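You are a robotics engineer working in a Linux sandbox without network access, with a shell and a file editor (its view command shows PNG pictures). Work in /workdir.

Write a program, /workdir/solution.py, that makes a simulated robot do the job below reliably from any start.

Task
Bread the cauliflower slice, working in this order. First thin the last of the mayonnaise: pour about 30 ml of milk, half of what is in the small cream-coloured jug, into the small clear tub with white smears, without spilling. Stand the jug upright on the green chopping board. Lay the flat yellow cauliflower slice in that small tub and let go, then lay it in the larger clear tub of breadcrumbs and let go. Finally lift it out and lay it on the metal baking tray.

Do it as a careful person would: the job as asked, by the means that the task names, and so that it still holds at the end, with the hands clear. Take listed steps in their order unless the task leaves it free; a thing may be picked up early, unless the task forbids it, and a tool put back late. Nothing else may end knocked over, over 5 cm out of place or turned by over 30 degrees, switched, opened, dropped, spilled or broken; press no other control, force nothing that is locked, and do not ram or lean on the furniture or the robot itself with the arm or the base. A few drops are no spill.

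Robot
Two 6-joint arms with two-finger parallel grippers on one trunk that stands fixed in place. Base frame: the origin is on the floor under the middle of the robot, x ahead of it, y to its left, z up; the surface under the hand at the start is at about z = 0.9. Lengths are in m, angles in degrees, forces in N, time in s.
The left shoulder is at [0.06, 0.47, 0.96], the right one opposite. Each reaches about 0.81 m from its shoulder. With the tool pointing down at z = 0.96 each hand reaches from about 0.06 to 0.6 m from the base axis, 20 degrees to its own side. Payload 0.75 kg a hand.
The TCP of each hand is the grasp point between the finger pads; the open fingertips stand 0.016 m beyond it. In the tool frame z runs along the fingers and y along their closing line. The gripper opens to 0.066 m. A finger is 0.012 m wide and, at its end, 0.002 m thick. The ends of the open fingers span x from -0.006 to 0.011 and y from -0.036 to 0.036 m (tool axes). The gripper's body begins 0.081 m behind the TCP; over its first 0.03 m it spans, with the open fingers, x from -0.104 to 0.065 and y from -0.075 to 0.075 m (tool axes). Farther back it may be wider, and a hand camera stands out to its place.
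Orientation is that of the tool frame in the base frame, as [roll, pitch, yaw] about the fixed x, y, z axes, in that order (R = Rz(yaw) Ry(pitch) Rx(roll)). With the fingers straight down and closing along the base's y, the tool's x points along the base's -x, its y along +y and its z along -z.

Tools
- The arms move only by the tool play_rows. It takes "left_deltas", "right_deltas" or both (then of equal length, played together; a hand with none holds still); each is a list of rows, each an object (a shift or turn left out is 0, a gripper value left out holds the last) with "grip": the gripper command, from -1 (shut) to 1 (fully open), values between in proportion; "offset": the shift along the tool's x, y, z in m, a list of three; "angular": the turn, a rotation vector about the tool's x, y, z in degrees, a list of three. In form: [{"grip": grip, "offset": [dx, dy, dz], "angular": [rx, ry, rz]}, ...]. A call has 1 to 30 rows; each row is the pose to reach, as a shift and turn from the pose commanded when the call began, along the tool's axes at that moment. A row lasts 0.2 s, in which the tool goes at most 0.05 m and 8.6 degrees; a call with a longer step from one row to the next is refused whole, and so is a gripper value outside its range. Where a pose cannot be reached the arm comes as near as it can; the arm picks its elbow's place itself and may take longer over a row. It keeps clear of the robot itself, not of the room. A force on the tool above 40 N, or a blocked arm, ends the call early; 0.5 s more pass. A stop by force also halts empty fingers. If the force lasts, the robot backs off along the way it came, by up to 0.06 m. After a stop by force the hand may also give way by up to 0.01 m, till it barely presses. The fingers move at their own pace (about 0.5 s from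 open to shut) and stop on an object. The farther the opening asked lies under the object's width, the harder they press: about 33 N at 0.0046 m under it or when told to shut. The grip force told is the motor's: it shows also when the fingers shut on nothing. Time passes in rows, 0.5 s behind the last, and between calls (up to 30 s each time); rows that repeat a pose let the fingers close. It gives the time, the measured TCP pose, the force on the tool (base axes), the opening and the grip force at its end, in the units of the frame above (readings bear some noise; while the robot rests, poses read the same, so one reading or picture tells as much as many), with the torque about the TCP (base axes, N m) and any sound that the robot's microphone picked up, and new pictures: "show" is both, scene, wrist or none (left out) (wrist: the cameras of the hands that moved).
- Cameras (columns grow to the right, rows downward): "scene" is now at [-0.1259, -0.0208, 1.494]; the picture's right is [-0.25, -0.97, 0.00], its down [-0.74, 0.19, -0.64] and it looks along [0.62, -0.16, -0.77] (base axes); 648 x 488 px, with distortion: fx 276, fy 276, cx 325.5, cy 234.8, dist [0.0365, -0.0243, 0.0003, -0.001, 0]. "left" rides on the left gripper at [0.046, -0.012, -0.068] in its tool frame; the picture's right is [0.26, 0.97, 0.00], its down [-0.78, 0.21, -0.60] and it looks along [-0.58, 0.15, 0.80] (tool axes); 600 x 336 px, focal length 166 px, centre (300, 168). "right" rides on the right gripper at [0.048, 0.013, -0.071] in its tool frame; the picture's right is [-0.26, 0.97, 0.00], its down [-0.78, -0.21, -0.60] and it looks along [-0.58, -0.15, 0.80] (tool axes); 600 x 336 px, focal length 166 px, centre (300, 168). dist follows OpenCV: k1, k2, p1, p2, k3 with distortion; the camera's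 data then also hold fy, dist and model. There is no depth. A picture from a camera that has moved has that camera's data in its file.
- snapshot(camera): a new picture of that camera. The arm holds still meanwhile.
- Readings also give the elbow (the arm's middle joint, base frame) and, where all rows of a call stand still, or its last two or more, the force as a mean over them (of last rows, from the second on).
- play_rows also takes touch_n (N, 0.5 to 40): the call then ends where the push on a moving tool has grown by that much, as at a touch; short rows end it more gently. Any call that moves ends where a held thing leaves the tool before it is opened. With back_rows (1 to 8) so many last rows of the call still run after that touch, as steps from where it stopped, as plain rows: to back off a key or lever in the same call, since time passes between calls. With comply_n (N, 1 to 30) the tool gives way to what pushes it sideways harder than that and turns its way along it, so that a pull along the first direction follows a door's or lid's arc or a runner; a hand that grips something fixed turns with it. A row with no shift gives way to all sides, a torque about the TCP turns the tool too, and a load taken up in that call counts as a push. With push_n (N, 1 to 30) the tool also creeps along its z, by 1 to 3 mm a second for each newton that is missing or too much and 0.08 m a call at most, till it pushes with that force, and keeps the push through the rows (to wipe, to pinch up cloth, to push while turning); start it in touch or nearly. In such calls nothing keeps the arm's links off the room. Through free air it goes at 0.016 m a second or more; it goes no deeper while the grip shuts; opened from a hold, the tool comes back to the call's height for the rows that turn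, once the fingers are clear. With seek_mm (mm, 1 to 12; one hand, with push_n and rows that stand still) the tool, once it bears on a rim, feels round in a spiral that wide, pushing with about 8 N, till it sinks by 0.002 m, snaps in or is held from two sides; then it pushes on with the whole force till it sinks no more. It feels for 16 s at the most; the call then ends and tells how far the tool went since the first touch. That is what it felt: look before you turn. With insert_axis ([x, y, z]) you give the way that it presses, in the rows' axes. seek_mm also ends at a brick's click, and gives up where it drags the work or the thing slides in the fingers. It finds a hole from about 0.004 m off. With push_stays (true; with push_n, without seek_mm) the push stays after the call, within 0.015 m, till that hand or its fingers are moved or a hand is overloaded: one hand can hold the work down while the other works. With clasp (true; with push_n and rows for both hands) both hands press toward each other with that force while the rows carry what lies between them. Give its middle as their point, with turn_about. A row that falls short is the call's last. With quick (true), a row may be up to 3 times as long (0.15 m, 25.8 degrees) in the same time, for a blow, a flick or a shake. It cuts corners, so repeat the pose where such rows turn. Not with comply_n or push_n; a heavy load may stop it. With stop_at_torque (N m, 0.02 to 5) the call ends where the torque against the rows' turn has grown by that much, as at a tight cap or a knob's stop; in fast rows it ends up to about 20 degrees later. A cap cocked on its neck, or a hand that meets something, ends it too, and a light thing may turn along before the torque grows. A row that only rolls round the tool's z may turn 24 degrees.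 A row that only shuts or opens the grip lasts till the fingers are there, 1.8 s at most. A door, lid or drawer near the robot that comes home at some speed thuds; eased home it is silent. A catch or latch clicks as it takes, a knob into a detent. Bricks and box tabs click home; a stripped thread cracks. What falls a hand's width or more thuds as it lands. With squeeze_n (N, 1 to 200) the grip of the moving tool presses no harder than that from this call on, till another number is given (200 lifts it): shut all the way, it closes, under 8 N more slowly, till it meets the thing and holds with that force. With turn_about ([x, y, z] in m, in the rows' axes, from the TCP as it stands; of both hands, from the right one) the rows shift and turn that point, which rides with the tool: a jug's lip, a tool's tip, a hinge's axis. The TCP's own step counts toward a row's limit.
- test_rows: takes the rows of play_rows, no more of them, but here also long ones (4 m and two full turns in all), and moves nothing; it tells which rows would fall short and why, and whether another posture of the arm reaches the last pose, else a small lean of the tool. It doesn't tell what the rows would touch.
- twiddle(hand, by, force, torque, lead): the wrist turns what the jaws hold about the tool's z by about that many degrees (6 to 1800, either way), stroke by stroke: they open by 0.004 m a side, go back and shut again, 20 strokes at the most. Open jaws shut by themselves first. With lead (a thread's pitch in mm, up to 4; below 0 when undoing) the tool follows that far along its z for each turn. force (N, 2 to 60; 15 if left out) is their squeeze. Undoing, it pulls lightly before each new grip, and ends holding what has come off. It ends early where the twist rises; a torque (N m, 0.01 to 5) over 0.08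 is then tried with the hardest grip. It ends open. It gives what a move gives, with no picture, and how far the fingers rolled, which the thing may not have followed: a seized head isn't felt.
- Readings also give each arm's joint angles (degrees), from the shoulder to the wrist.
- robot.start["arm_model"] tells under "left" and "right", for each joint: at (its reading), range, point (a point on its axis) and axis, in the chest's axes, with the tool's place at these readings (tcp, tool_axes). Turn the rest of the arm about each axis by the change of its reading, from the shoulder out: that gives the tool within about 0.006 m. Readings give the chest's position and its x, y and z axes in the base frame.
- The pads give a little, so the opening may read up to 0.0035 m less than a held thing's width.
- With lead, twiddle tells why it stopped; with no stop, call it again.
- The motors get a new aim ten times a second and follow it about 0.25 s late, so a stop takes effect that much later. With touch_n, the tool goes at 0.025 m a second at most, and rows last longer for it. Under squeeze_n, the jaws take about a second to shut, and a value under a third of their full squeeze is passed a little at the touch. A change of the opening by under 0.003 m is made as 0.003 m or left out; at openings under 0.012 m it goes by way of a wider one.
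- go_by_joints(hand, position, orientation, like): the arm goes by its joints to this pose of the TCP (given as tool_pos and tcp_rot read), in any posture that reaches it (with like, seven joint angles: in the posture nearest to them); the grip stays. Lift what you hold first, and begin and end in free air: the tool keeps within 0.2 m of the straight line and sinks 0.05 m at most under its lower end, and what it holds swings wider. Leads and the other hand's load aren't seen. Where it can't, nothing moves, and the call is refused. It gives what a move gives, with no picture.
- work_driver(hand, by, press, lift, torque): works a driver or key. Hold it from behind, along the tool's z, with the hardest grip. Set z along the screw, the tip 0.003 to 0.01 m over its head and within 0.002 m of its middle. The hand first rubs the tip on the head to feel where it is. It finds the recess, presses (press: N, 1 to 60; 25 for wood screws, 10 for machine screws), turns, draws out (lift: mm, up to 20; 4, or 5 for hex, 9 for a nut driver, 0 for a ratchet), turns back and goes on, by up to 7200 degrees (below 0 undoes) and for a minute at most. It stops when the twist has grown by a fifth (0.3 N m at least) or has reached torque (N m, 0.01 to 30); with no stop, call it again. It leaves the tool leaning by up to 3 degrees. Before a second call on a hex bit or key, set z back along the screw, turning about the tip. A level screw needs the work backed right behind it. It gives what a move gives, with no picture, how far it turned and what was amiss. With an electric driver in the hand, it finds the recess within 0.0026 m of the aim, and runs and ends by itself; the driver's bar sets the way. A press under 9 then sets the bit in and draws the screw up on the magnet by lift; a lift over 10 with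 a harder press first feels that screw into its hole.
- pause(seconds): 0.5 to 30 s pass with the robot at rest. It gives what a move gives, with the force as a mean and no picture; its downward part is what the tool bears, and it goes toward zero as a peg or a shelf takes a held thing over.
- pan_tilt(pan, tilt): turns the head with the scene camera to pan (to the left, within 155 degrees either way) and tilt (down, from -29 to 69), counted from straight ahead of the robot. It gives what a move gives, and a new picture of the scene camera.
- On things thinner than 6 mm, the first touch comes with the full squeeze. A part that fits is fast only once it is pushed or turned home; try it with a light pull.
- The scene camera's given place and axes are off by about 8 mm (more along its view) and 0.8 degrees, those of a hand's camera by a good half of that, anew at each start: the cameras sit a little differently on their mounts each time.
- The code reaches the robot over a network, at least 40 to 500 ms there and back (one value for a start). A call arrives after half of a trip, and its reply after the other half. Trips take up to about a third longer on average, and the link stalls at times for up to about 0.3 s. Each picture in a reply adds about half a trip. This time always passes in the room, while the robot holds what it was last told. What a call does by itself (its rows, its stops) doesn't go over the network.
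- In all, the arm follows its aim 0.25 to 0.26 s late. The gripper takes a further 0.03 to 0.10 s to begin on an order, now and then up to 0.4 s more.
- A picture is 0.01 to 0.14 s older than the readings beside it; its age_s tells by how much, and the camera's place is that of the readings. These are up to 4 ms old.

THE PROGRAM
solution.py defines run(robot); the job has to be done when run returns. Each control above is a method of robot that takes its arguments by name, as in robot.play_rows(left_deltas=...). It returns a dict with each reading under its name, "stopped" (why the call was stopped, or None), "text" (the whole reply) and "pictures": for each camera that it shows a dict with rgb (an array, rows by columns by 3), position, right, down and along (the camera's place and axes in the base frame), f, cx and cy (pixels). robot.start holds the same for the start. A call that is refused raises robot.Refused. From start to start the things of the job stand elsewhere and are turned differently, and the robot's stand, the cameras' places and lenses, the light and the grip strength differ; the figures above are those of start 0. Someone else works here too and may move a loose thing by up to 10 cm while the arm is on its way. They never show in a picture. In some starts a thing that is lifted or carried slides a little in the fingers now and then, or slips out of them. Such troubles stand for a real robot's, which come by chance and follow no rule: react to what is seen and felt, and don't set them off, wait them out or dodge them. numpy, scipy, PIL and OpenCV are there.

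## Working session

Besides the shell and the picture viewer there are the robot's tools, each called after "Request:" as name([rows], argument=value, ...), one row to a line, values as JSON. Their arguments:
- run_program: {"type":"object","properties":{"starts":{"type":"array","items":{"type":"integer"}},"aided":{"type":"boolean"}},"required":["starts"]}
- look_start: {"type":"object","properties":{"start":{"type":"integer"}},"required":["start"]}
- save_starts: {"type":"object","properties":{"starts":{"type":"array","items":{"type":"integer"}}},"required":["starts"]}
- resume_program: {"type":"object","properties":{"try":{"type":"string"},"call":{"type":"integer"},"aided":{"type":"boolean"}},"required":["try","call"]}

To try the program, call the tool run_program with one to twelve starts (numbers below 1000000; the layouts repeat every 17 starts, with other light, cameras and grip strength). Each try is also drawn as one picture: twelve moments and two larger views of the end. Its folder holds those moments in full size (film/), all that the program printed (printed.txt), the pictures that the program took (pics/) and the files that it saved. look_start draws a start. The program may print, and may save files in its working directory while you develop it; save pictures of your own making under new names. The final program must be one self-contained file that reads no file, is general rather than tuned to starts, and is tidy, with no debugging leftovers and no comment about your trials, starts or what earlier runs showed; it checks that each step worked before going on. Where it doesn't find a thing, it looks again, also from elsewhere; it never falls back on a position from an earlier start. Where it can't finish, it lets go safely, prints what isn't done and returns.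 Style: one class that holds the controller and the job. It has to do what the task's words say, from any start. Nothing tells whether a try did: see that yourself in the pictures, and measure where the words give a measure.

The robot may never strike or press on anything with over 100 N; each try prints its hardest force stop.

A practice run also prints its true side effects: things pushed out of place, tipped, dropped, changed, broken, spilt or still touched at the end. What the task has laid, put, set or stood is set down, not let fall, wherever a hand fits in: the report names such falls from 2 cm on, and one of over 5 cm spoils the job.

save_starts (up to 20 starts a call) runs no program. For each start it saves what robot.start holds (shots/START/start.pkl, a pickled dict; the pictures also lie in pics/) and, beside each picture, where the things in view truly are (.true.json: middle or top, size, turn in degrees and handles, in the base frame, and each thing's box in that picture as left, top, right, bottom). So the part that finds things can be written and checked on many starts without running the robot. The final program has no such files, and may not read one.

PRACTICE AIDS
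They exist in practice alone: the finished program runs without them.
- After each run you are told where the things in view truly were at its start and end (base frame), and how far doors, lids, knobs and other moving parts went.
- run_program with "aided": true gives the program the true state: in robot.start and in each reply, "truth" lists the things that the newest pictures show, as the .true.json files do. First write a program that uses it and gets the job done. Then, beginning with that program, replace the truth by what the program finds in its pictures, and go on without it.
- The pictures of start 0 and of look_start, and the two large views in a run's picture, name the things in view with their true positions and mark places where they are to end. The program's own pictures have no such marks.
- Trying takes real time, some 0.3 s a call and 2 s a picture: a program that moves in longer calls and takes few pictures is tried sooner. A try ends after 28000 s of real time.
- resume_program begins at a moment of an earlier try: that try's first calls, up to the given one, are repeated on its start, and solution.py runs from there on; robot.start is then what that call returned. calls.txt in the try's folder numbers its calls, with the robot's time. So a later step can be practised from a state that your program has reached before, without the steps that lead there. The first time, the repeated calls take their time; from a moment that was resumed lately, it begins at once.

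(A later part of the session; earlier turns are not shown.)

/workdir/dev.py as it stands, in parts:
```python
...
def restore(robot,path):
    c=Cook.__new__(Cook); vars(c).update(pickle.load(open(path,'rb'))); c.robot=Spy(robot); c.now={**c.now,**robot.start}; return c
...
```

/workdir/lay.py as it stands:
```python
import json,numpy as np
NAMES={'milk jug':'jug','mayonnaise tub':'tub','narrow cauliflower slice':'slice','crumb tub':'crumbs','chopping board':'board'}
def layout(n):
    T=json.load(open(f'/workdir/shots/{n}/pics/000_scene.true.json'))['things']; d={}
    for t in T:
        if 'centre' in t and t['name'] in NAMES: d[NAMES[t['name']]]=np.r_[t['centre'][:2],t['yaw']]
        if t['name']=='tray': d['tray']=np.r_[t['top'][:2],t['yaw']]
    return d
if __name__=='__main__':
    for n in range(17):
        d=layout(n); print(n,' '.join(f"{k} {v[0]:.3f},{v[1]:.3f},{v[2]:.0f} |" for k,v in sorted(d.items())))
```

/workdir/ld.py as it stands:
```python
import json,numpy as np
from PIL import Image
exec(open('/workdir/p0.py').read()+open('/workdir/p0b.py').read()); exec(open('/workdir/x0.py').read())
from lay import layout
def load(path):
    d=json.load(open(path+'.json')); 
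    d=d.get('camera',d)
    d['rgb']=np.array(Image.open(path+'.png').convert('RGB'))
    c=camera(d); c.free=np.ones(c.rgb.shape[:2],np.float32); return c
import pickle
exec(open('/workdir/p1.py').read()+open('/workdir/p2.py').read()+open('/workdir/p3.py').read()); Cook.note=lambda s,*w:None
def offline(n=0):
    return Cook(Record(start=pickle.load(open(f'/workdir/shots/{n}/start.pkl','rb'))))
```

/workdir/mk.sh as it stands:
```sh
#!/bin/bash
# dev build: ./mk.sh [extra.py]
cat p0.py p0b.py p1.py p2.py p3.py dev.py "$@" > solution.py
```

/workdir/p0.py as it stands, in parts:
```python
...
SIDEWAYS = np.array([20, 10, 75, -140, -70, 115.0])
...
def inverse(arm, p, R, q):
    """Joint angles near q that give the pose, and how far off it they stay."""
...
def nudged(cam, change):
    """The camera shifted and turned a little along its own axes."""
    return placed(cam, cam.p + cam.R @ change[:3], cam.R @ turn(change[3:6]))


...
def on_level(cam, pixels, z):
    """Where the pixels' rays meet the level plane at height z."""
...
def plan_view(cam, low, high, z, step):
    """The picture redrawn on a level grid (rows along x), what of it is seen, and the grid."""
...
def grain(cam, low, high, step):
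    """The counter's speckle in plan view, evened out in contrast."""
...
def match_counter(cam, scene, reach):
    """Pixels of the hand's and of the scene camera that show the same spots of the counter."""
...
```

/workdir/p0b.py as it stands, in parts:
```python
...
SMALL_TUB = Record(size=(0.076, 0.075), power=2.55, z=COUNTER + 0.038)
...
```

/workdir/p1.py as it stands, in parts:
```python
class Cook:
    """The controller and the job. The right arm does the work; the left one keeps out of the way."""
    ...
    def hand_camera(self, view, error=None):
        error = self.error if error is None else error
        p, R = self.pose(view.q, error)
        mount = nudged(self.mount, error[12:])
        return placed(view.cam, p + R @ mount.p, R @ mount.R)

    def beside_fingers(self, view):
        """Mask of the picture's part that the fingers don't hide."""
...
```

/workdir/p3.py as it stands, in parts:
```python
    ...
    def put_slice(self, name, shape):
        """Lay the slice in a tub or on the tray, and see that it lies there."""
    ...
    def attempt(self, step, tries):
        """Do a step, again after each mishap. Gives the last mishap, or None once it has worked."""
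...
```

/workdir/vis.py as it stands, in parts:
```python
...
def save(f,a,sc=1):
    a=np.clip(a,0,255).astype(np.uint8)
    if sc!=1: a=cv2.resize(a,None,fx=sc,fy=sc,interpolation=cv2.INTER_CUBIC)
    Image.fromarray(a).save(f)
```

View /workdir/v/a.png

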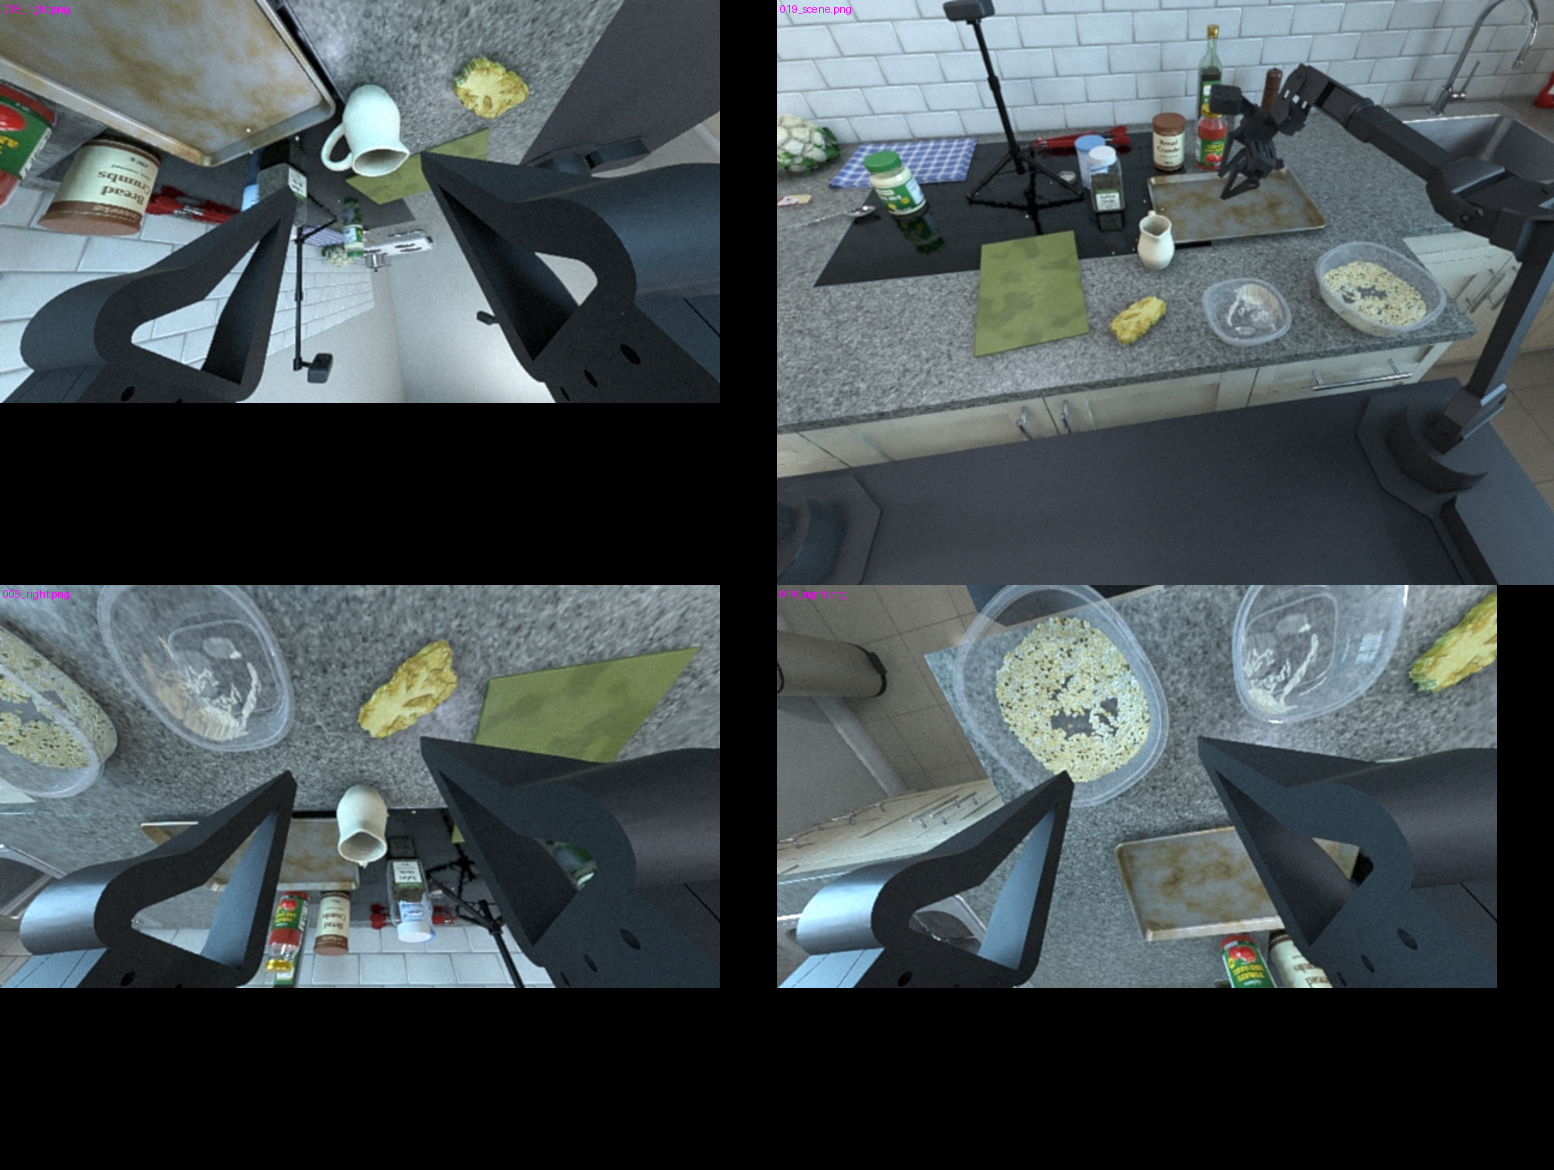

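```bash
cd /workdir; for s in 42 47 49 54 40; do echo "== $s"; awk '/==== STEP 2/{exit} {print}' runs/019_start$s/log.txt | grep -E "calib|see jug|jug \[|held|grip|MISHAP|STOP|end tilt|first drop" | grep -v TRUE | cut -c1-170; done
```

```text
== 42
7.1 calib 1 79 1 [ 0.7 -0.2  0.6  2.9 -2.5 -2.7] [ -0.2  -1.   -0.4   0.2  -0.4   0.4   1.5   0.6 -11.2] [-7.4 -1.9 -1.8] 0.33
7.1 calib 1 64 1 [ 0.6 -0.2  0.6  2.8 -2.7 -2.9] [ -0.2  -0.8  -0.4   0.2  -0.3   0.3   1.9   0.8 -11.2] [-8.4 -2.1 -1.5] 0.32
14.1 calib 2 67 2 [-0.3 -0.4  0.5  3.  -2.4 -4. ] [ -0.3  -0.5  -0.6  -0.3   0.1   0.6   2.1   0.5 -10.9] [-4.6 -6.6 -3.1] 0.3
18.4 calib 3 80 3 [-0.7 -1.   1.4  3.3 -2.8 -4.6] [ -0.5  -0.1  -0.6  -0.3  -1.1   0.1   2.4   0.8 -10.8] [-1.2 -8.1 -0.7] 0.32
22.7 see jug [  0.551  -0.09  185.18 ] 0.89
32.5 calib 4 74 4 [-1.  -0.3  0.4  3.2 -2.5 -4.9] [ -0.5  -0.3  -1.1   0.2  -0.4  -1.9   2.4   0.7 -10.8] [-2.6 -9.2 -1.8] 0.32
32.5 see jug [ 0.555 -0.089 -0.017] 0.86
43.7 jug [ 0.5557 -0.0895  1.4926 -0.0002] 0.73
46.0 jug [ 0.5562 -0.089   1.9483  0.    ] 0.73
54.8 grip 0.0104
54.8 MISHAP a place that the arm needs is out of its reach
67.2 held [-0.5 -1.9  4.3] [-4.4 -4.1 -3.6] 0.69
94.5 first drop 69.0 fill 63 last 78.4
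110.8 end tilt 78.4
== 47
7.4 calib 1 72 1 [ 0.1  0.3 -0.2  1.3  0.7 -1.2] [ 0.3  0.2  0.1 -0.2  0.1 -0.1  0.1  0.8 -4.3] [1.7 4.1 0.8] 0.27
7.4 calib 1 77 1 [ 0.1  0.3 -0.1  1.3  0.7 -1.3] [ 0.3  0.2  0.1 -0.2  0.  -0.1  0.1  0.8 -4.3] [1.7 3.9 0.6] 0.24
14.4 calib 2 71 2 [-0.3  0.3 -0.4  1.5  0.9 -1.9] [ 0.2  0.3  0.2 -0.6  0.2 -0.1  0.4  0.5 -4.1] [2.8 1.6 0.1] 0.27
18.4 calib 3 78 3 [-0.6 -0.2 -0.9  1.6  1.9 -2.3] [ 0.4  0.5 -2.6  1.2  0.3  2.9  0.6  0.4 -4.1] [ 4.9  1.9 -1.4] 0.33
22.5 see jug [  0.497  -0.041 178.642] 0.89
31.1 calib 4 52 4 [-0.7 -0.3  0.1  1.6  0.8 -2.4] [ 0.5  0.5 -0.5  1.4  0.3 -0.9  0.7  0.4 -4. ] [ 4.6  0.8 -3.2] 0.34
31.1 see jug [ 0.499 -0.041  0.211] 0.82
41.7 jug [ 0.499  -0.0396 -1.1698  0.0026] 0.74
43.6 jug [ 0.4989 -0.0397 -0.595   0.0015] 0.74
49.1 grip 0.0112
51.8 held [ 0.5 -1.9  1.8] [-11.8  -6.   -3.3] 0.82
62.2 held [-0.  -2.1 -0.6] [-1.8 -0.4 -0.7] 0.74
86.0 first drop 70.4 fill 58 last 80.1
99.8 end tilt 79.6
== 49
8.1 calib 1 62 1 [ 1.2  0.1  0.3 -0.9 -0.8  0.6] [-0.4 -0.1 -0.2  0.2 -0.   0.1 -3.2 -0.6  2.9] [-1.  -3.8  0.2] 0.26
8.1 calib 1 61 1 [ 1.2  0.2  0.2 -0.9 -0.9  0.6] [-0.4 -0.1 -0.2  0.2  0.   0.1 -3.2 -0.6  2.9] [-0.9 -3.9  0.1] 0.25
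14.7 calib 2 75 2 [ 0.7  0.  -0.2 -0.8 -0.3  0.3] [-0.3  0.1 -0.7 -0.2  0.1  0.7 -3.5 -0.8  3. ] [ 0.4 -6.4 -2.4] 0.27
19.8 calib 3 71 3 [ 0.6 -0.2  0.5 -0.8 -0.7  0.2] [-0.3  0.3  0.  -0.3 -0.4 -0.1 -3.4 -0.7  2.9] [ 2.  -8.  -2.1] 0.31
23.4 see jug [  0.5    -0.04  182.265] 0.89
33.0 calib 4 53 4 [ 0.3  0.3 -0.1 -0.8 -0.5 -0.1] [-0.3  0.2 -1.7 -0.2 -0.1 -3.  -3.5 -0.6  2.9] [ 1.3 -9.3 -2.9] 0.36
33.0 see jug [ 0.501 -0.039  0.563] 0.82
41.2 jug [ 0.5006 -0.0416  0.0189 -0.0008] 0.72
43.6 jug [ 0.5004 -0.0407  1.5188 -0.0011] 0.73
50.2 grip 0.0107
53.2 held [-0.   1.3  3.7] [-3.9 -3.  -2.2] 0.82
64.6 held [-0.1 -0.3  0.6] [-2.3 -1.4  0.3] 0.74
100.1 first drop 71.6 fill 54 last 81.5
121.2 end tilt 81.2
== 54
8.4 calib 1 58 1 [ 0.5  0.   0.5  1.1 -0.7 -1.9] [ 0.  -0.5 -0.2  0.  -0.2  0.2  3.2 -0.6  8.1] [-3.2  0.2 -0.8] 0.45
8.4 calib 1 58 1 [ 0.2 -0.1  0.4  0.7 -1.1 -2.4] [ 0.  -0.5 -0.2  0.1 -0.2  0.2  3.  -0.8  8.7] [-4.   0.4 -0.6] 0.3
14.1 calib 2 68 2 [ 0.2 -0.7  1.1  0.7 -0.6 -2.4] [ 0.  -0.4 -0.5 -0.6 -0.3  0.5  2.4 -0.7  8.8] [-3.1 -2.4 -3.5] 0.29
18.0 calib 3 56 3 [-0.3 -1.1  1.8  0.9 -0.9 -3.2] [-0.3 -0.  -0.3 -0.2 -1.3  0.3  2.8 -0.6  8.7] [-0.4 -3.1 -0.1] 0.39
22.9 see jug [  0.497  -0.043 185.104] 0.91
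32.8 calib 4 49 4 [-0.5 -0.7  0.7  0.9 -0.1 -3.5] [-0.4  0.2 -5.  -0.  -0.8 -1.6  2.8 -0.6  8.7] [ 0.7 -3.9  1. ] 0.4
32.8 see jug [ 0.497 -0.043  0.854] 0.85
42.0 jug [ 0.4984 -0.0436  2.0396  0.0003] 0.73
44.4 jug [ 0.4992 -0.0428  2.1247  0.0004] 0.7
51.1 grip 0.0118
54.0 held [-1.3 -1.7  2.7] [-2.4 -4.8 -2.1] 0.85
66.8 held [ 1.3  0.2 -0.7] [-3.5  0.7 -0.1] 0.73
100.5 first drop 69.1 fill 63 last 78.5
119.8 end tilt 78.5
== 40
6.7 calib 1 78 1 [-0.5 -0.6 -0.5  1.6 -0.5  2.4] [-0.3  0.1 -0.   0.1  0.1  0.  -0.3  0.5  6.5] [ 0.4 -2.5  0.4] 0.34
6.7 calib 1 64 1 [-0.3 -0.5 -0.4  1.4 -0.6  3. ] [-0.3  0.1 -0.   0.1  0.   0.  -0.6  0.8  6.4] [ 0.2 -2.2  0.7] 0.29
11.5 calib 2 62 2 [ 0.1 -0.3 -0.1  1.3 -0.9  3.2] [-0.5 -0.1 -0.1  1.5  1.   0.1 -0.7  0.9  6.3] [-1.1  0.2  7.5] 0.31
15.6 calib 3 68 3 [-0.1 -0.5  0.6  1.3 -1.5  2.9] [-0.8  0.3 -0.1 -0.4 -0.7  0.6 -0.6  1.   6.5] [ 1.2 -1.  17.6] 0.33
20.4 see jug [  0.503  -0.188 178.349] 0.89
29.5 calib 4 48 4 [-0.2  0.1 -0.5  1.2 -1.   2.7] [-0.9  0.2 -2.8 -0.1 -0.3 -1.6 -0.7  1.   6.4] [ 0.8 -2.  16.7] 0.34
29.5 see jug [ 0.504 -0.186 -0.078] 0.82
38.1 jug [ 0.5037 -0.1884  0.2317  0.0011] 0.72
40.1 jug [ 0.5034 -0.1884  1.7443  0.0007] 0.69
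54.3 grip 0.0103
56.9 held [-0.4 -2.3  2.9] [-7.3 -4.  -6.3] 0.85
66.8 held [-0.   2.1  0.1] [0.4 0.  1.4] 0.67
92.4 first drop 69.7 fill 60 last 79.2
110.2 end tilt 79.7
```

```bash
cd /workdir; for s in 47 54; do echo "== $s"; awk '/==== STEP 3/{p=1} p{print}' runs/019_start$s/log.txt | grep -v -E "settled|calib" | cut -c1-150; done
```

```text
== 47
136.7 ==== STEP 3
   calls 90
143.4 see slice [ 0.387 -0.008 73.289] 0.74
148.7 see slice [ 0.388 -0.009 73.912] 0.88
155.4 pinch [-0.6 -0.6  3.5] [ 55.  46.  45.  -2.  85. -17.]
158.1 grip 0.0574 5.3
      TRUE narrow cauliflower slice [0.389, -0.008, 0.935] -106.0 0 [0.926, 0.943]
      TRUE narrow cauliflower slice [0.39, -0.024, 0.908] -114.0 0 [0.9, 0.916]
162.2 STOP stopped in row 6 (right hand): the held thing left the tool; the commanded pose is now the measured one [1.0, 1.0, 2.3] 0.0413 [ 55.  38.  
163.0 MISHAP the slice is not in the fingers
167.8 see slice [ 0.387 -0.022 67.919] 0.75
169.7 see slice [ 0.387 -0.024 66.772] 0.88
175.4 pinch [-0.4 -1.2  0.8] [ 54.  46.  46.  -2.  88. -11.]
178.3 grip 0.0571 4.0
      TRUE narrow cauliflower slice [0.391, -0.022, 0.937] -114.0 0 [0.929, 0.946]
      TRUE narrow cauliflower slice [0.372, -0.046, 0.991] -114.0 0 [0.983, 1.0]
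182.0 see small tub [  0.404  -0.184 173.742] 0.6
      TRUE narrow cauliflower slice [0.393, -0.197, 0.988] -142.0 0 [0.979, 0.996]
185.5 held slice [ 1.1 -2.5] -3.2 0.73
185.5 see small tub [ 0.402 -0.184 83.391] 0.4
      TRUE narrow cauliflower slice [0.401, -0.187, 0.955] -140.0 1 [0.947, 0.964]
      TRUE narrow cauliflower slice [0.404, -0.183, 0.96] -140.0 0 [0.952, 0.969]
      TRUE narrow cauliflower slice [0.402, -0.186, 0.957] -140.0 0 [0.949, 0.966]
      TRUE narrow cauliflower slice [0.404, -0.183, 0.96] -140.0 0 [0.951, 0.968]
      TRUE narrow cauliflower slice [0.402, -0.185, 0.957] -140.0 0 [0.949, 0.965]
      TRUE mayonnaise tub [0.402, -0.186, 0.92] -4.0 0 [0.9, 0.94]
      TRUE narrow cauliflower slice [0.402, -0.185, 0.913] -140.0 1 [0.904, 0.922]
194.5 lay [-0.6 -1.  -0.9] [41. 21. 89. -2. 70.  1.]
      TRUE narrow cauliflower slice [0.401, -0.185, 0.914] -140.0 2 [0.904, 0.924]
      TRUE narrow cauliflower slice [0.401, -0.185, 0.914] -140.0 3 [0.903, 0.924]
200.6 see slice [ 0.397 -0.185 40.923] 0.86
200.6 see small tub [ 0.399 -0.187 -5.488] 0.66
200.6 ==== STEP 4
   calls 131
202.6 see slice [ 0.403 -0.186 43.77 ] 0.75
203.9 see slice [ 0.397 -0.185 41.202] 0.86
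209.7 pinch [-1.5 -0.3 -0.1] [41. 21. 89. -2. 70.  1.]
212.7 grip 0.0584 3.2
      TRUE narrow cauliflower slice [0.404, -0.183, 0.943] -142.0 3 [0.933, 0.953]
      TRUE narrow cauliflower slice [0.381, -0.204, 1.0] -142.0 3 [0.991, 1.01]
216.5 see crumb tub [ 0.338 -0.428 54.52 ] 1.14
      TRUE narrow cauliflower slice [0.321, -0.431, 0.988] -173.0 3 [0.978, 0.998]
220.9 held slice [ 0.6 -0.4] -3.6 0.73
220.9 see crumb tub [ 0.338 -0.428 53.524] 0.78
      TRUE narrow cauliflower slice [0.341, -0.43, 0.957] -171.0 3 [0.947, 0.968]
      TRUE narrow cauliflower slice [0.34, -0.428, 0.913] -170.0 3 [0.903, 0.923]
227.2 lay [-1.1  0.2 -0.4] [ 10.  -7. 127.  -2.  61.  -1.]
      TRUE narrow cauliflower slice [0.34, -0.425, 0.913] -170.0 1 [0.904, 0.922]
      TRUE crumb tub [0.342, -0.425, 0.926] 54.0 0 [0.9, 0.952]
233.0 see slice [ 0.334 -0.424  9.994] 0.75
233.0 see crumb tub [ 0.337 -0.425 53.778] 0.82
233.0 ==== STEP 5
   calls 152
234.8 see slice [ 0.336 -0.427 12.92 ] 0.67
236.7 see slice [ 0.333 -0.424  9.863] 0.77
242.2 pinch [-1.   0.7 -0.2] [ 10. -20. 141.  -2.  39.   2.]
      TRUE narrow cauliflower slice [0.341, -0.424, 0.912] -170.0 0 [0.904, 0.921]
244.8 grip 0.0584 4.7
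      TRUE narrow cauliflower slice [0.341, -0.424, 0.942] -170.0 0 [0.934, 0.951]
      TRUE narrow cauliflower slice [0.311, -0.43, 0.997] -170.0 0 [0.989, 1.005]
248.6 see tray [ 0.666 -0.255 90.777] 0.79
      TRUE narrow cauliflower slice [0.621, -0.355, 0.988] -169.0 0 [0.98, 0.996]
253.1 held slice [0.9 0.7] 0.8 0.65
253.1 see tray [ 0.663 -0.258 89.513] 0.71
      TRUE narrow cauliflower slice [0.634, -0.352, 0.957] -169.0 1 [0.949, 0.966]
      TRUE narrow cauliflower slice [0.634, -0.351, 0.913] -169.0 0 [0.905, 0.921]
257.9 lay [0.1 0.8 0.8] [12. 34. 69. -2. 56.  4.]
263.7 see slice [ 0.627 -0.351 11.032] 0.82
263.7 see tray [ 0.663 -0.258 89.439] 0.7
== 54
163.5 ==== STEP 3
   calls 91
171.1 see slice [ 0.276 -0.    -1.15 ] 0.85
177.1 see slice [ 0.277 -0.003 -2.932] 0.8
185.4 pinch [ 0.1 -0.6  1.9] [65. 36. 64. -1. 81. 71.]
188.2 grip 0.0576 4.1
      TRUE narrow cauliflower slice [0.279, 0.002, 0.935] -3.0 0 [0.926, 0.943]
      TRUE narrow cauliflower slice [0.266, -0.024, 0.99] -3.0 0 [0.982, 0.998]
192.5 see small tub [  0.3    -0.181 110.385] 0.79
      TRUE narrow cauliflower slice [0.289, -0.191, 0.987] 65.0 0 [0.979, 0.995]
197.6 held slice [ 4.1 -0.3] 1.9 0.68
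197.6 see small tub [ 0.3   -0.181 20.349] 0.53
      TRUE narrow cauliflower slice [0.299, -0.18, 0.958] 63.0 0 [0.95, 0.966]
      TRUE narrow cauliflower slice [0.3, -0.18, 0.913] 62.0 1 [0.904, 0.923]
203.8 lay [ 0.9 -0.5 -0.1] [ 51.   9. 106.  -1.  65. -10.]
209.6 see slice [ 0.3   -0.184 64.056] 0.83
209.6 see small tub [  0.297  -0.183 110.385] 0.74
209.6 ==== STEP 4
   calls 115
212.4 see slice [ 0.302 -0.182 65.995] 0.81
214.3 see slice [ 0.303 -0.181 64.117] 0.86
221.5 pinch [-0.8 -0.1 -0.7] [ 51.  10. 105.  -1.  66. -11.]
      TRUE mayonnaise tub [0.298, -0.178, 0.92] 110.0 0 [0.9, 0.94]
      TRUE narrow cauliflower slice [0.301, -0.18, 0.912] 62.0 0 [0.904, 0.92]
224.6 grip 0.0571 3.9
227.8 STOP stopped in row 7 (right hand): the held thing left the tool; the commanded pose is now the measured one [1.9, 1.4, 0.1] 0.0386 [ 51.   7. 1
228.8 MISHAP the slice is not in the fingers
236.2 see slice [ 0.303 -0.181 62.845] 0.83
238.7 see slice [ 0.302 -0.181 61.301] 0.86
245.0 pinch [-1.5 -0.9 -0.9] [ 51.  10. 105.  -1.  66.  -8.]
248.0 grip 0.0571 4.2
      TRUE narrow cauliflower slice [0.3, -0.178, 0.943] 60.0 0 [0.935, 0.951]
      TRUE narrow cauliflower slice [0.282, -0.2, 0.999] 60.0 1 [0.99, 1.007]
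252.3 see crumb tub [ 0.354 -0.409 91.221] 1.0
      TRUE narrow cauliflower slice [0.333, -0.41, 0.988] 45.0 0 [0.98, 0.996]
256.6 held slice [2.  1.2] -0.3 0.67
256.6 see crumb tub [ 0.355 -0.409 93.574] 0.86
      TRUE narrow cauliflower slice [0.352, -0.409, 0.956] 47.0 0 [0.948, 0.965]
      TRUE narrow cauliflower slice [0.352, -0.41, 0.912] 47.0 0 [0.904, 0.92]
262.8 lay [-0.5 -1.   0.2] [ 12.  -4. 122.  -1.  62. -33.]
      TRUE crumb tub [0.358, -0.41, 0.926] -87.0 0 [0.9, 0.952]
269.2 see slice [ 0.353 -0.411 49.924] 0.79
269.2 see crumb tub [ 0.358 -0.412 93.743] 0.87
269.2 ==== STEP 5
   calls 147
272.5 see slice [ 0.355 -0.41  52.302] 0.69
275.5 see slice [ 0.354 -0.411 48.99 ] 0.79
282.3 pinch [-0.3 -0.1  0.4] [  2. -12. 134.  19.  47. -56.]
285.3 grip 0.0583 3.7
      TRUE narrow cauliflower slice [0.354, -0.411, 0.942] 48.0 0 [0.934, 0.951]
      TRUE narrow cauliflower slice [0.344, -0.411, 0.913] 45.0 0 [0.904, 0.921]
290.2 STOP stopped in row 6 (right hand): the held thing left the tool; the commanded pose is now the measured one [-0.7, -0.7, -0.4] 0.0355 [  1. -25
291.2 MISHAP the slice is not in the fingers
294.7 see slice [ 0.346 -0.41  51.619] 0.69
297.1 see slice [ 0.346 -0.41  46.321] 0.8
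302.3 pinch [-1.1  0.9  0.5] [  3. -15. 136.  18.  46. -52.]
      TRUE crumb tub [0.356, -0.406, 0.926] -87.0 0 [0.9, 0.952]
305.1 grip 0.0583 4.2
      TRUE narrow cauliflower slice [0.344, -0.41, 0.941] 46.0 0 [0.933, 0.949]
      TRUE narrow cauliflower slice [0.315, -0.417, 0.997] 46.0 0 [0.989, 1.005]
309.2 see tray [ 0.669 -0.256 90.933] 0.81
      TRUE narrow cauliflower slice [0.613, -0.351, 0.987] 11.0 0 [0.979, 0.995]
314.2 held slice [-0.2 -0.2] 1.2 0.67
314.2 see tray [ 0.668 -0.259 89.946] 0.72
      TRUE narrow cauliflower slice [0.628, -0.349, 0.956] 10.0 0 [0.947, 0.964]
      TRUE narrow cauliflower slice [0.628, -0.35, 0.912] 9.0 0 [0.904, 0.921]
320.2 lay [-1.2  0.1  0.3] [12. 35. 66. -1. 59.  5.]
326.6 see slice [ 0.631 -0.352  9.634] 0.77
326.6 see tray [ 0.669 -0.26  89.782] 0.72
```

```bash
cd /workdir; for s in 42 47 49 54 40; do echo "== $s"; awk '/==== STEP 2/{exit} {print}' runs/019_start$s/log.txt | awk '/TRUE milk/{t=$(NF-2)} /floor/{if($3>66) printf "%s/%s:%s,%s,%s  ", $3,t,$4,$5,$6} /first drop/{printf "[%s] ",$4} /end tilt/{print "end",$4,t}'; done; for s in 42 47 49 54 40; do echo "== $s"; awk '/==== STEP 2/{p=1} /==== STEP 3/{exit} p{print}' runs/019_start$s/log.txt | grep -v settled | cut -c1-120; done
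```

```text
== 42
67.4/68:0.996,0.13,1.27  68.8/69:0.996,0.13,1.27  69.5/70:1.01,0.15,1.3  71.2/72:1.075,0.18,1.4  [69.0] 72.2/73:1.066,0.16,1.38  73.4/74:1.03,0.14,1.33  74.6/75:1.099,0.3,1.35  76.0/77:1.44,0.88,1.97  76.9/77:1.494,0.91,2.03  78.4/79:1.549,0.98,2.05  end 78.4 79
== 47
66.3/65:0.998,0.06,1.2  67.3/66:0.999,0.06,1.2  68.6/67:0.998,0.06,1.2  69.9/69:0.999,0.06,1.2  70.9/70:1.015,0.09,1.24  72.4/71:1.043,0.12,1.28  [70.4] 73.7/72:1.091,0.08,1.35  74.8/73:1.07,0.08,1.33  76.2/75:1.096,0.26,1.31  77.5/76:1.399,0.85,1.85  78.8/77:1.41,0.88,1.84  79.7/78:1.457,0.92,1.88  end 79.6 78
== 49
66.1/64:0.998,0.06,1.22  67.5/66:0.997,0.06,1.22  68.6/67:0.996,0.06,1.22  70.0/68:0.998,0.06,1.22  70.9/69:1.019,0.08,1.25  72.1/70:1.025,0.1,1.25  73.3/72:1.089,0.06,1.34  [71.6] 75.0/73:1.058,0.07,1.31  75.9/74:1.049,0.13,1.27  77.2/76:1.345,0.71,1.78  78.2/77:1.52,0.98,1.92  79.4/78:1.485,0.92,1.91  80.9/79:1.522,0.97,1.92  81.2/80:1.55,1.0,1.93  end 81.2 80
== 54
66.1/66:0.998,0.15,1.21  67.2/67:0.998,0.15,1.2  68.4/68:0.997,0.15,1.21  69.6/69:1.017,0.17,1.25  70.9/71:1.069,0.23,1.36  [69.1] 72.3/72:1.107,0.19,1.38  73.6/73:1.065,0.18,1.33  74.6/74:1.104,0.35,1.35  75.7/75:1.383,0.8,1.82  77.0/77:1.415,0.83,1.89  78.5/78:1.509,0.94,1.95  end 78.5 78
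== 40
66.1/66:0.999,0.14,1.24  67.1/67:0.998,0.14,1.23  68.3/68:0.997,0.14,1.23  69.8/70:0.998,0.14,1.23  70.7/71:1.072,0.22,1.39  [69.7] 72.2/72:1.089,0.16,1.38  73.4/73:1.057,0.17,1.34  74.6/75:1.114,0.33,1.39  75.8/76:1.337,0.71,1.77  77.1/77:1.533,0.93,2.01  78.2/78:1.589,0.97,2.05  79.6/80:1.605,0.99,2.06  end 79.7 80
== 42
119.6 ==== STEP 2
   calls 77
119.6 see slice [ 0.333 -0.052 88.432] 0.8
119.6 see board [ 0.439  0.246 25.989] 0.9
119.6 stand [  0.376   0.17  -16.245] 0.06
      TRUE milk jug [0.371, 0.136, 1.012] -17.0 3 [0.959, 1.065]
133.3 held [-0.9 -0.8  1.7] [-1.5 -1.5 -0.8] 0.76
133.3 see board [ 0.439  0.246 26.02 ] 0.68
      TRUE milk jug [0.388, 0.164, 0.979] -17.0 1 [0.928, 1.029]
      TRUE milk jug [0.387, 0.165, 0.981] -16.0 0 [0.93, 1.031]
      TRUE milk jug [0.387, 0.164, 0.957] -16.0 1 [0.907, 1.008]
139.7 jug down [-0.7 -0.4 -0.6] [  54.   50.   53. -108.  -22.   96.]
      TRUE milk jug [0.387, 0.165, 0.957] -16.0 0 [0.907, 1.007]
148.5 see board [ 0.439  0.245 26.036] 0.72
148.5 stood [  0.374   0.169 -15.576] 0.86
== 47
108.8 ==== STEP 2
   calls 77
108.8 see slice [ 0.387 -0.008 73.371] 0.74
108.8 see board [0.356 0.309 3.185] 0.93
108.8 stand [ 0.269  0.244 -6.335] 0.057
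      TRUE milk jug [0.285, 0.198, 1.013] -6.0 0 [0.962, 1.063]
      TRUE milk jug [0.278, 0.212, 1.012] -5.0 0 [0.962, 1.062]
121.6 held [-0.4  1.9  0.8] [0.1 0.3 1.3] 0.75
121.6 see board [0.355 0.31  3.719] 0.67
      TRUE milk jug [0.286, 0.241, 0.975] -7.0 1 [0.924, 1.025]
      TRUE milk jug [0.287, 0.242, 0.979] -7.0 1 [0.928, 1.03]
      TRUE milk jug [0.288, 0.24, 0.957] -7.0 1 [0.905, 1.009]
127.2 jug down [ 1.  -0.7  1.8] [ 64.  58.  44. -92. -22.  83.]
      TRUE milk jug [0.288, 0.241, 0.957] -6.0 0 [0.907, 1.007]
136.7 see board [0.356 0.309 3.198] 0.81
136.7 stood [ 0.271  0.245 -7.503] 0.83
== 49
130.7 ==== STEP 2
   calls 81
130.7 see slice [  0.282   0.018 151.788] 0.82
130.7 see board [ 0.37   0.324 16.215] 0.88
130.7 stand [ 0.281  0.236 -7.367] 0.042
      TRUE milk jug [0.295, 0.191, 1.013] -9.0 2 [0.961, 1.064]
      TRUE milk jug [0.29, 0.204, 1.012] -9.0 2 [0.96, 1.064]
144.7 held [-0.3  0.2 -0.5] [ 2.2  0.7 -0.1] 0.76
144.7 see board [ 0.369  0.325 16.5  ] 0.64
      TRUE milk jug [0.3, 0.233, 0.979] -9.0 0 [0.928, 1.029]
      TRUE milk jug [0.299, 0.233, 0.957] -9.0 1 [0.906, 1.008]
150.9 jug down [0.1 0.1 1.2] [  62.   57.   40. -126.  -23.  113.]
      TRUE milk jug [0.299, 0.234, 0.957] -8.0 0 [0.907, 1.007]
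160.8 see board [ 0.369  0.324 16.062] 0.7
160.8 stood [ 0.281  0.237 -8.365] 0.85
== 54
129.2 ==== STEP 2
   calls 77
129.2 see slice [ 0.276 -0.    -1.133] 0.85
129.2 see board [ 0.344  0.286 -1.997] 0.95
129.2 stand [ 0.252  0.229 -5.314] 0.057
      TRUE milk jug [0.262, 0.201, 1.016] -6.0 3 [0.964, 1.069]
      TRUE milk jug [0.262, 0.201, 1.016] -6.0 2 [0.964, 1.068]
143.1 held [-1.3 -1.5  1. ] [ 2.3 -1.3 -0.4] 0.7
143.1 see board [ 0.343  0.287 -1.391] 0.68
      TRUE milk jug [0.271, 0.231, 0.981] -6.0 0 [0.931, 1.032]
      TRUE milk jug [0.27, 0.23, 0.98] -6.0 1 [0.93, 1.031]
      TRUE milk jug [0.269, 0.23, 0.984] -6.0 0 [0.933, 1.034]
      TRUE milk jug [0.269, 0.23, 0.957] -6.0 1 [0.906, 1.008]
152.8 jug down [ 0.6 -0.7 -1.7] [  65.   54.   45. -122.  -24.  112.]
      TRUE milk jug [0.268, 0.231, 0.957] -6.0 0 [0.907, 1.007]
163.5 see board [ 0.343  0.286 -2.09 ] 0.83
163.5 stood [ 0.249  0.227 -5.732] 0.83
== 40
119.3 ==== STEP 2
   calls 87
119.3 see slice [  0.273  -0.115 112.976] 0.82
119.3 see board [ 0.396  0.15  66.083] 0.91
119.3 stand [  0.404   0.069 -22.535] 0.087
      TRUE milk jug [0.4, 0.032, 1.012] -22.0 3 [0.96, 1.065]
132.2 held [ 0.  -1.1 -0.1] [-2.1 -0.9  0.8] 0.79
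132.2 see board [ 0.395  0.15  65.793] 0.85
      TRUE milk jug [0.419, 0.058, 0.979] -23.0 0 [0.928, 1.029]
      TRUE milk jug [0.419, 0.059, 0.981] -23.0 1 [0.93, 1.031]
      TRUE milk jug [0.419, 0.059, 0.957] -23.0 0 [0.907, 1.007]
139.1 jug down [ 2.  -1.3 -0.2] [ 45.  34.  85. -66. -26.  43.]
147.8 see board [ 0.396  0.15  65.865] 0.8
147.8 stood [  0.406   0.069 -22.691] 0.84
```

```bash
cd /workdir; sed -n '1,3p;88,96p' runs/019_start47/calls.txt | cut -c1-150; awk '/grip 0.0104/{p=1} p{print} /held/{if(p)exit}' runs/019_start42/log.txt | cut -c1-150
```

```text
1 1.4 s go_by_joints
2 3.7 s go_by_joints
3 4.8 s pan_tilt
88 135.2 s play_rows
89 136.7 s go_by_joints
90 136.8 s snapshot
91 139.2 s play_rows
92 141.1 s go_by_joints
93 143.4 s go_by_joints
94 143.5 s snapshot
95 147.0 s go_by_joints
96 148.7 s play_rows
54.8 grip 0.0104
54.8 MISHAP a place that the arm needs is out of its reach
      TRUE milk jug [0.537, -0.113, 1.047] -3.0 7 [0.989, 1.105]
57.9 see small tub [ 0.501 -0.22  -2.817] 0.75
      TRUE milk jug [0.561, -0.241, 1.027] -19.0 7 [0.969, 1.085]
      TRUE milk jug [0.579, -0.245, 1.026] -22.0 55 [0.95, 1.102]
67.2 settled 0 [-1.6  0.2 -3.3]
67.2 held [-0.5 -1.9  4.3] [-4.4 -4.1 -3.6] 0.69
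```

```bash
cd /workdir
cat > x8.py <<'EOF'

_grip=Cook.grip
def grip(self,opening,rows=1,**o):
    if o.get('squeeze_n')==5.5: o['squeeze_n']=14
    return _grip(self,opening,rows,**o)
Cook.grip=grip
def run(robot):
    c=restore(robot,'/workdir/runs/019_start47/state3.pkl')
    c.attempt(lambda: c.put_slice("small tub", SMALL_TUB),3)
EOF
./mk.sh x8.py; cat x7.py | head -20
```

```text
def run(robot):
    c=Cook(robot); h='right'; out={'truth':[]}; log=[]; c.note=lambda *w: log.append(w)
    c.park('left'); c.park('right')
    c.now=robot.pan_tilt(pan=-9,tilt=47); c.map=camera(c.now['pictures']['scene']); out['truth'].append(c.now['truth'])
    errs=[]
    for p,az,pitch,seed in [((0.36,-0.42,1.1),0,100,None),((0.36,-0.22,1.09),70,90,None),((0.33,-0.08,1.08),10,85,None),((0.3,-0.14,1.12),100,75,None),((0.44,-0.24,1.12),80,60,[25,30,70,-110,-56,90.]),((0.4,-0.1,1.1),85,50,None)]:
        c.swing(h,c.solve(h,np.array(p),tool_axes(az,pitch),c.joints(h) if seed is None else np.array(seed))); c.look(h); errs.append((c.arms[h].error.copy(),c.scene_error.copy()))
    out['views']=[c.hand_camera(h,v) for v in c.arms[h].views]
    for v,w in zip(out['views'],c.arms[h].views): v.free=c.beside_fingers(h,w)
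    out['scene']=nudged(c.map,c.scene_error); out['raw']=c.map; out['errs']=errs; out['log']=log
    r=robot.snapshot(camera='scene'); out['truth'].append(r['truth']); out['late']=nudged(camera(r['pictures']['scene']),c.scene_error)
    c.robot=None; c.note=None; out['state']=vars(c); dump('data',out); print(log[-1])
```

Request:
resume_program(try="019_start47", call=90, aided=true)

```text
start 47: the program ran to its end; ended at 198 s after 37 calls; force stops 0; side effects: none; picture: runs/020_start47/film.png
truly, at the start (base frame, m): milk jug middle [0.518, -0.04, 0.95], turned 0.0 degrees; mayonnaise tub middle [0.405, -0.182, 0.92], turned -4.0 degrees; chopping board top [0.358, 0.309, 0.907], turned -176.0 degrees; narrow cauliflower slice middle [0.39, -0.009, 0.908], turned -106.0 degrees; mayo tub top [0.405, -0.182, 0.904], turned -4.0 degrees; crumb tub top [0.342, -0.428, 0.904], turned 54.0 degrees; tray top [0.67, -0.25, 0.904], turned -90.0 degrees; chopping board middle [0.358, 0.309, 0.903], turned -176.0 degrees; crumb tub middle [0.342, -0.428, 0.926], turned 54.0 degrees; baking tray middle [0.67, -0.25, 0.909], turned -90.0 degrees
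truly, at the end (base frame, m): milk jug middle [0.288, 0.241, 0.957], turned -6.0 degrees; mayonnaise tub middle [0.403, -0.186, 0.92], turned -3.0 degrees; chopping board top [0.358, 0.309, 0.907], turned -176.0 degrees; narrow cauliflower slice middle [0.401, -0.183, 0.913], turned -143.0 degrees; mayo tub top [0.403, -0.186, 0.904], turned -3.0 degrees; crumb tub top [0.342, -0.428, 0.904], turned 54.0 degrees; crumb tub middle [0.342, -0.428, 0.926], turned 54.0 degrees; top right drawer unit drawer middle [0.459, -0.4, 0.781], slid to 0.0 (shut 0.0, open 0.475); baking tray middle [0.67, -0.25, 0.909], turned -90.0 degrees; chopping board middle [0.358, 0.309, 0.903], turned -176.0 degrees; second right drawer unit drawer middle [0.459, -0.4, 0.637], slid to 0.0 (shut 0.0, open 0.475); herb jar lid middle [0.73, 0.05, 1.028], turned -90.0 degrees; herb jar middle [0.73, 0.05, 0.967], turned -90.0 degrees
truly, parts that move: kitchen scale tare button slides from 0 (shut) to 2 (open) mm: -0 at the start, -0 to -0 on the way, -0 at the end; top right drawer unit drawer slides from 0 (shut) to 475 (open) mm: 0 at the start, 0 to 0 on the way, 0 at the end; right base cupboard door turns from 0 (shut) to 108 (open) degrees: 0 at the start, 0 to 0 on the way, 0 at the end; second right drawer unit drawer slides from 0 (shut) to 475 (open) mm: 0 at the start, 0 to 0 on the way, 0 at the end
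161.4 STOP stopped in row 6 (right hand): the held thing left the tool; the commanded pose is now the measured one [9.9, 14.4, 7.7] 0.0096 [ 55.  39.  45.  -2.  93. -17.]
162.2 MISHAP the slice is not in the fingers
```

```bash
cd /workdir; cat > rp.py <<'EOF'
# replay helpers: R=Run('runs/019_start44',1); R.wrist(k,seed), R.scene(k)
from ld import *
import glob
np.set_printoptions(suppress=True,linewidth=200,precision=3)
class Run:
    def __init__(s,run,step):
        s.run=run; s.c=Cook.__new__(Cook); vars(s.c).update(pickle.load(open(f'{run}/state{step}.pkl','rb')))
    def view(s,k,seed,opening=.066):
        c=s.c; cam=load(f'{s.run}/pics/{k:03d}_right'); R=cam.R@c.mount.R.T; p=cam.p-R@c.mount.p
        return Record(cam=cam,q=inverse(c.arm,p,R,seed)[0],opening=opening)
    def wrist(s,k,seed,opening=.066):
        c=s.c; v=s.view(k,seed,opening); w=c.hand_camera(v); w.free,w.grey=c.beside_fingers(v),c.hand_grey; return w
    def scene(s,k):
        x=nudged(load(f'{s.run}/pics/{k:03d}_scene'),s.c.scene_error); x.grey=s.c.map.grey; return x
EOF
cat > t22.py <<'EOF'
from rp import *
r=Run('runs/019_start44',1); c=r.c
print(c.arm.limits.T)
v=r.view(18,SIDEWAYS); print(v.q)
w=c.hand_camera(v); sc=nudged(c.map,c.scene_error)
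for reach in (.025,.04,.06):
    m=match_counter(w,sc,reach); print(reach,None if m is None else (len(m[0]),(on_level(w,m[0],.9)-on_level(sc,m[1],.9)).mean(0)))
size=.4
a,seen,g=grain(w,w.p-size,w.p+size,.0015); b,s2,_=grain(sc,w.p-size,w.p+size,.0015)
pa=plan_view(w,w.p-size,w.p+size,.9,.0015)[0]; pb=plan_view(sc,w.p-size,w.p+size,.9,.0015)[0]
im=np.vstack([np.hstack([pa,pb]),np.repeat(np.hstack([a,b])[...,None]*60+128,3,2)])
Image.fromarray(np.clip(im,0,255).astype(np.uint8)).save('v/a.png')
for v in c.views:
    print(v.q,len(v.pairs[0]),np.ptp(on_level(sc,v.pairs[1],.9),axis=0))
EOF
python t22.py
```

```text
[[-175. -104.    2. -175. -105. -175.]
 [ 175.   70.  178.  175.  126.  175.]]
[  22.036   11.994   72.834 -155.799  -79.064  122.048]
0.025 None
0.04 (41, array([-0.028, -0.013,  0.   ]))
0.06 (47, array([-0.029, -0.013,  0.   ]))
[56.67  22.303 55.547 -3.63  99.151 45.853] 68 [0.318 0.804 0.   ]
[ 40.116   8.191  75.882   0.054  97.052 -29.731] 60 [0.485 0.466 0.   ]
[  9.184  -2.137  86.947   1.872 105.686   8.494] 80 [0.525 0.8   0.   ]
```

View /workdir/v/a.png

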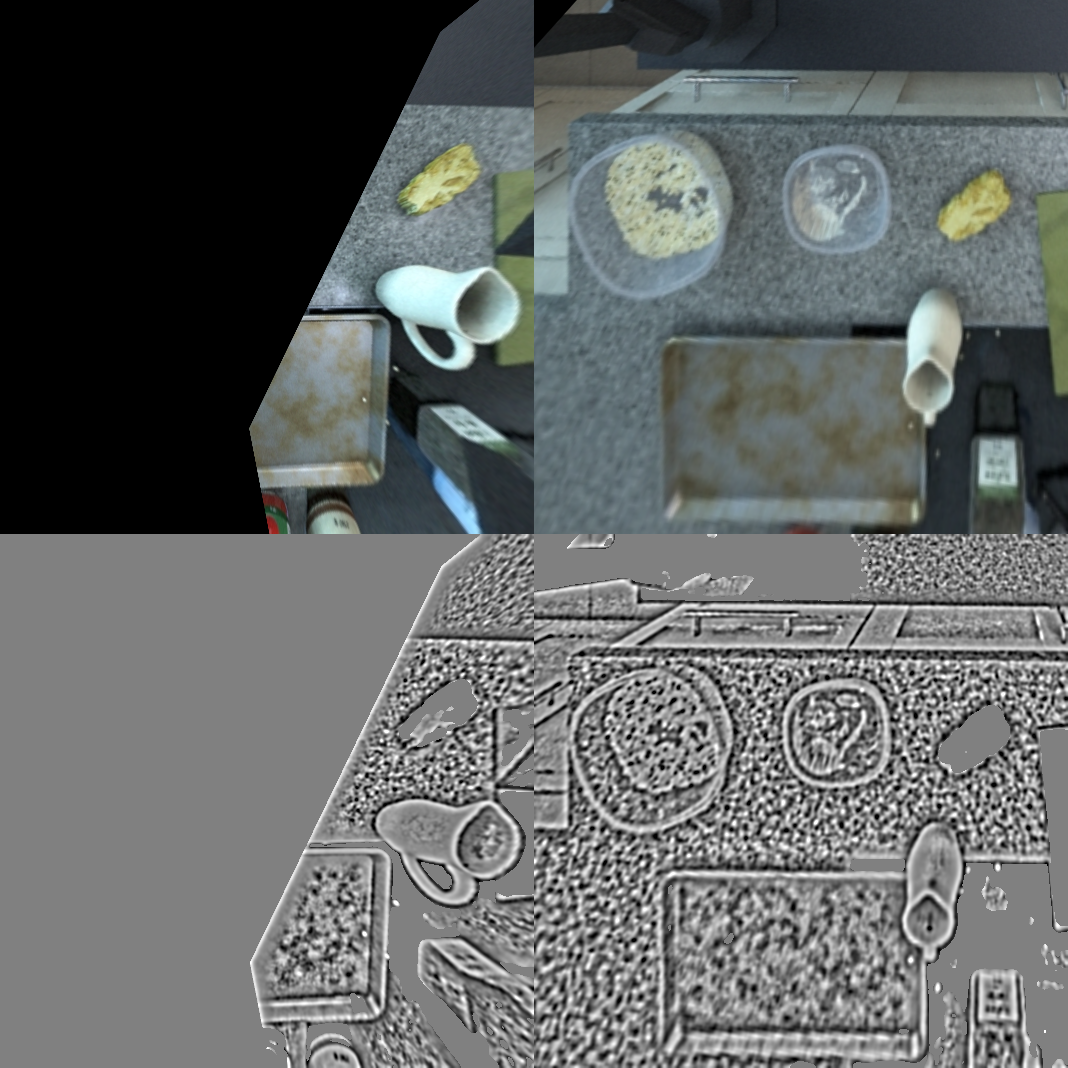

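```bash
cd /workdir; cat > t23.py <<'EOF'
from rp import *
import sys
ims=[]
for s in (44,54,47):
    r=Run(f'runs/019_start{s}',1); c=r.c
    sc=nudged(c.map,c.scene_error)
    lo,hi=np.array([.15,-.85]),np.array([.85,.4])
    im=plan_view(sc,lo,hi,.9,.002)[0].astype(np.uint8).copy()
    for v,col in zip(c.views,((255,0,0),(0,255,0),(0,0,255))):
        a=on_level(c.hand_camera(v),v.pairs[0],.9); b=on_level(sc,v.pairs[1],.9)
        print(s,np.sqrt(((a-b)**2).mean(0))*1000)
        for p,q in zip(b,a):
            x=(p[:2]-lo)/.002; y=(p[:2]+(q-p)[:2]*20-lo)/.002
            cv2.circle(im,(int(x[1]),int(x[0])),2,col,-1); cv2.line(im,(int(x[1]),int(x[0])),(int(y[1]),int(y[0])),col,1)
    ims.append(im)
Image.fromarray(np.vstack(ims)).resize((900,1512)).save('v/a.png')
EOF
python t23.py
```

```text
44 [0.418 0.42  0.   ]
44 [0.436 0.776 0.   ]
44 [0.644 0.616 0.   ]
54 [0.478 0.628 0.   ]
54 [0.406 0.343 0.   ]
54 [0.567 0.495 0.   ]
47 [0.299 0.354 0.   ]
47 [0.443 0.535 0.   ]
47 [0.571 0.48  0.   ]
```

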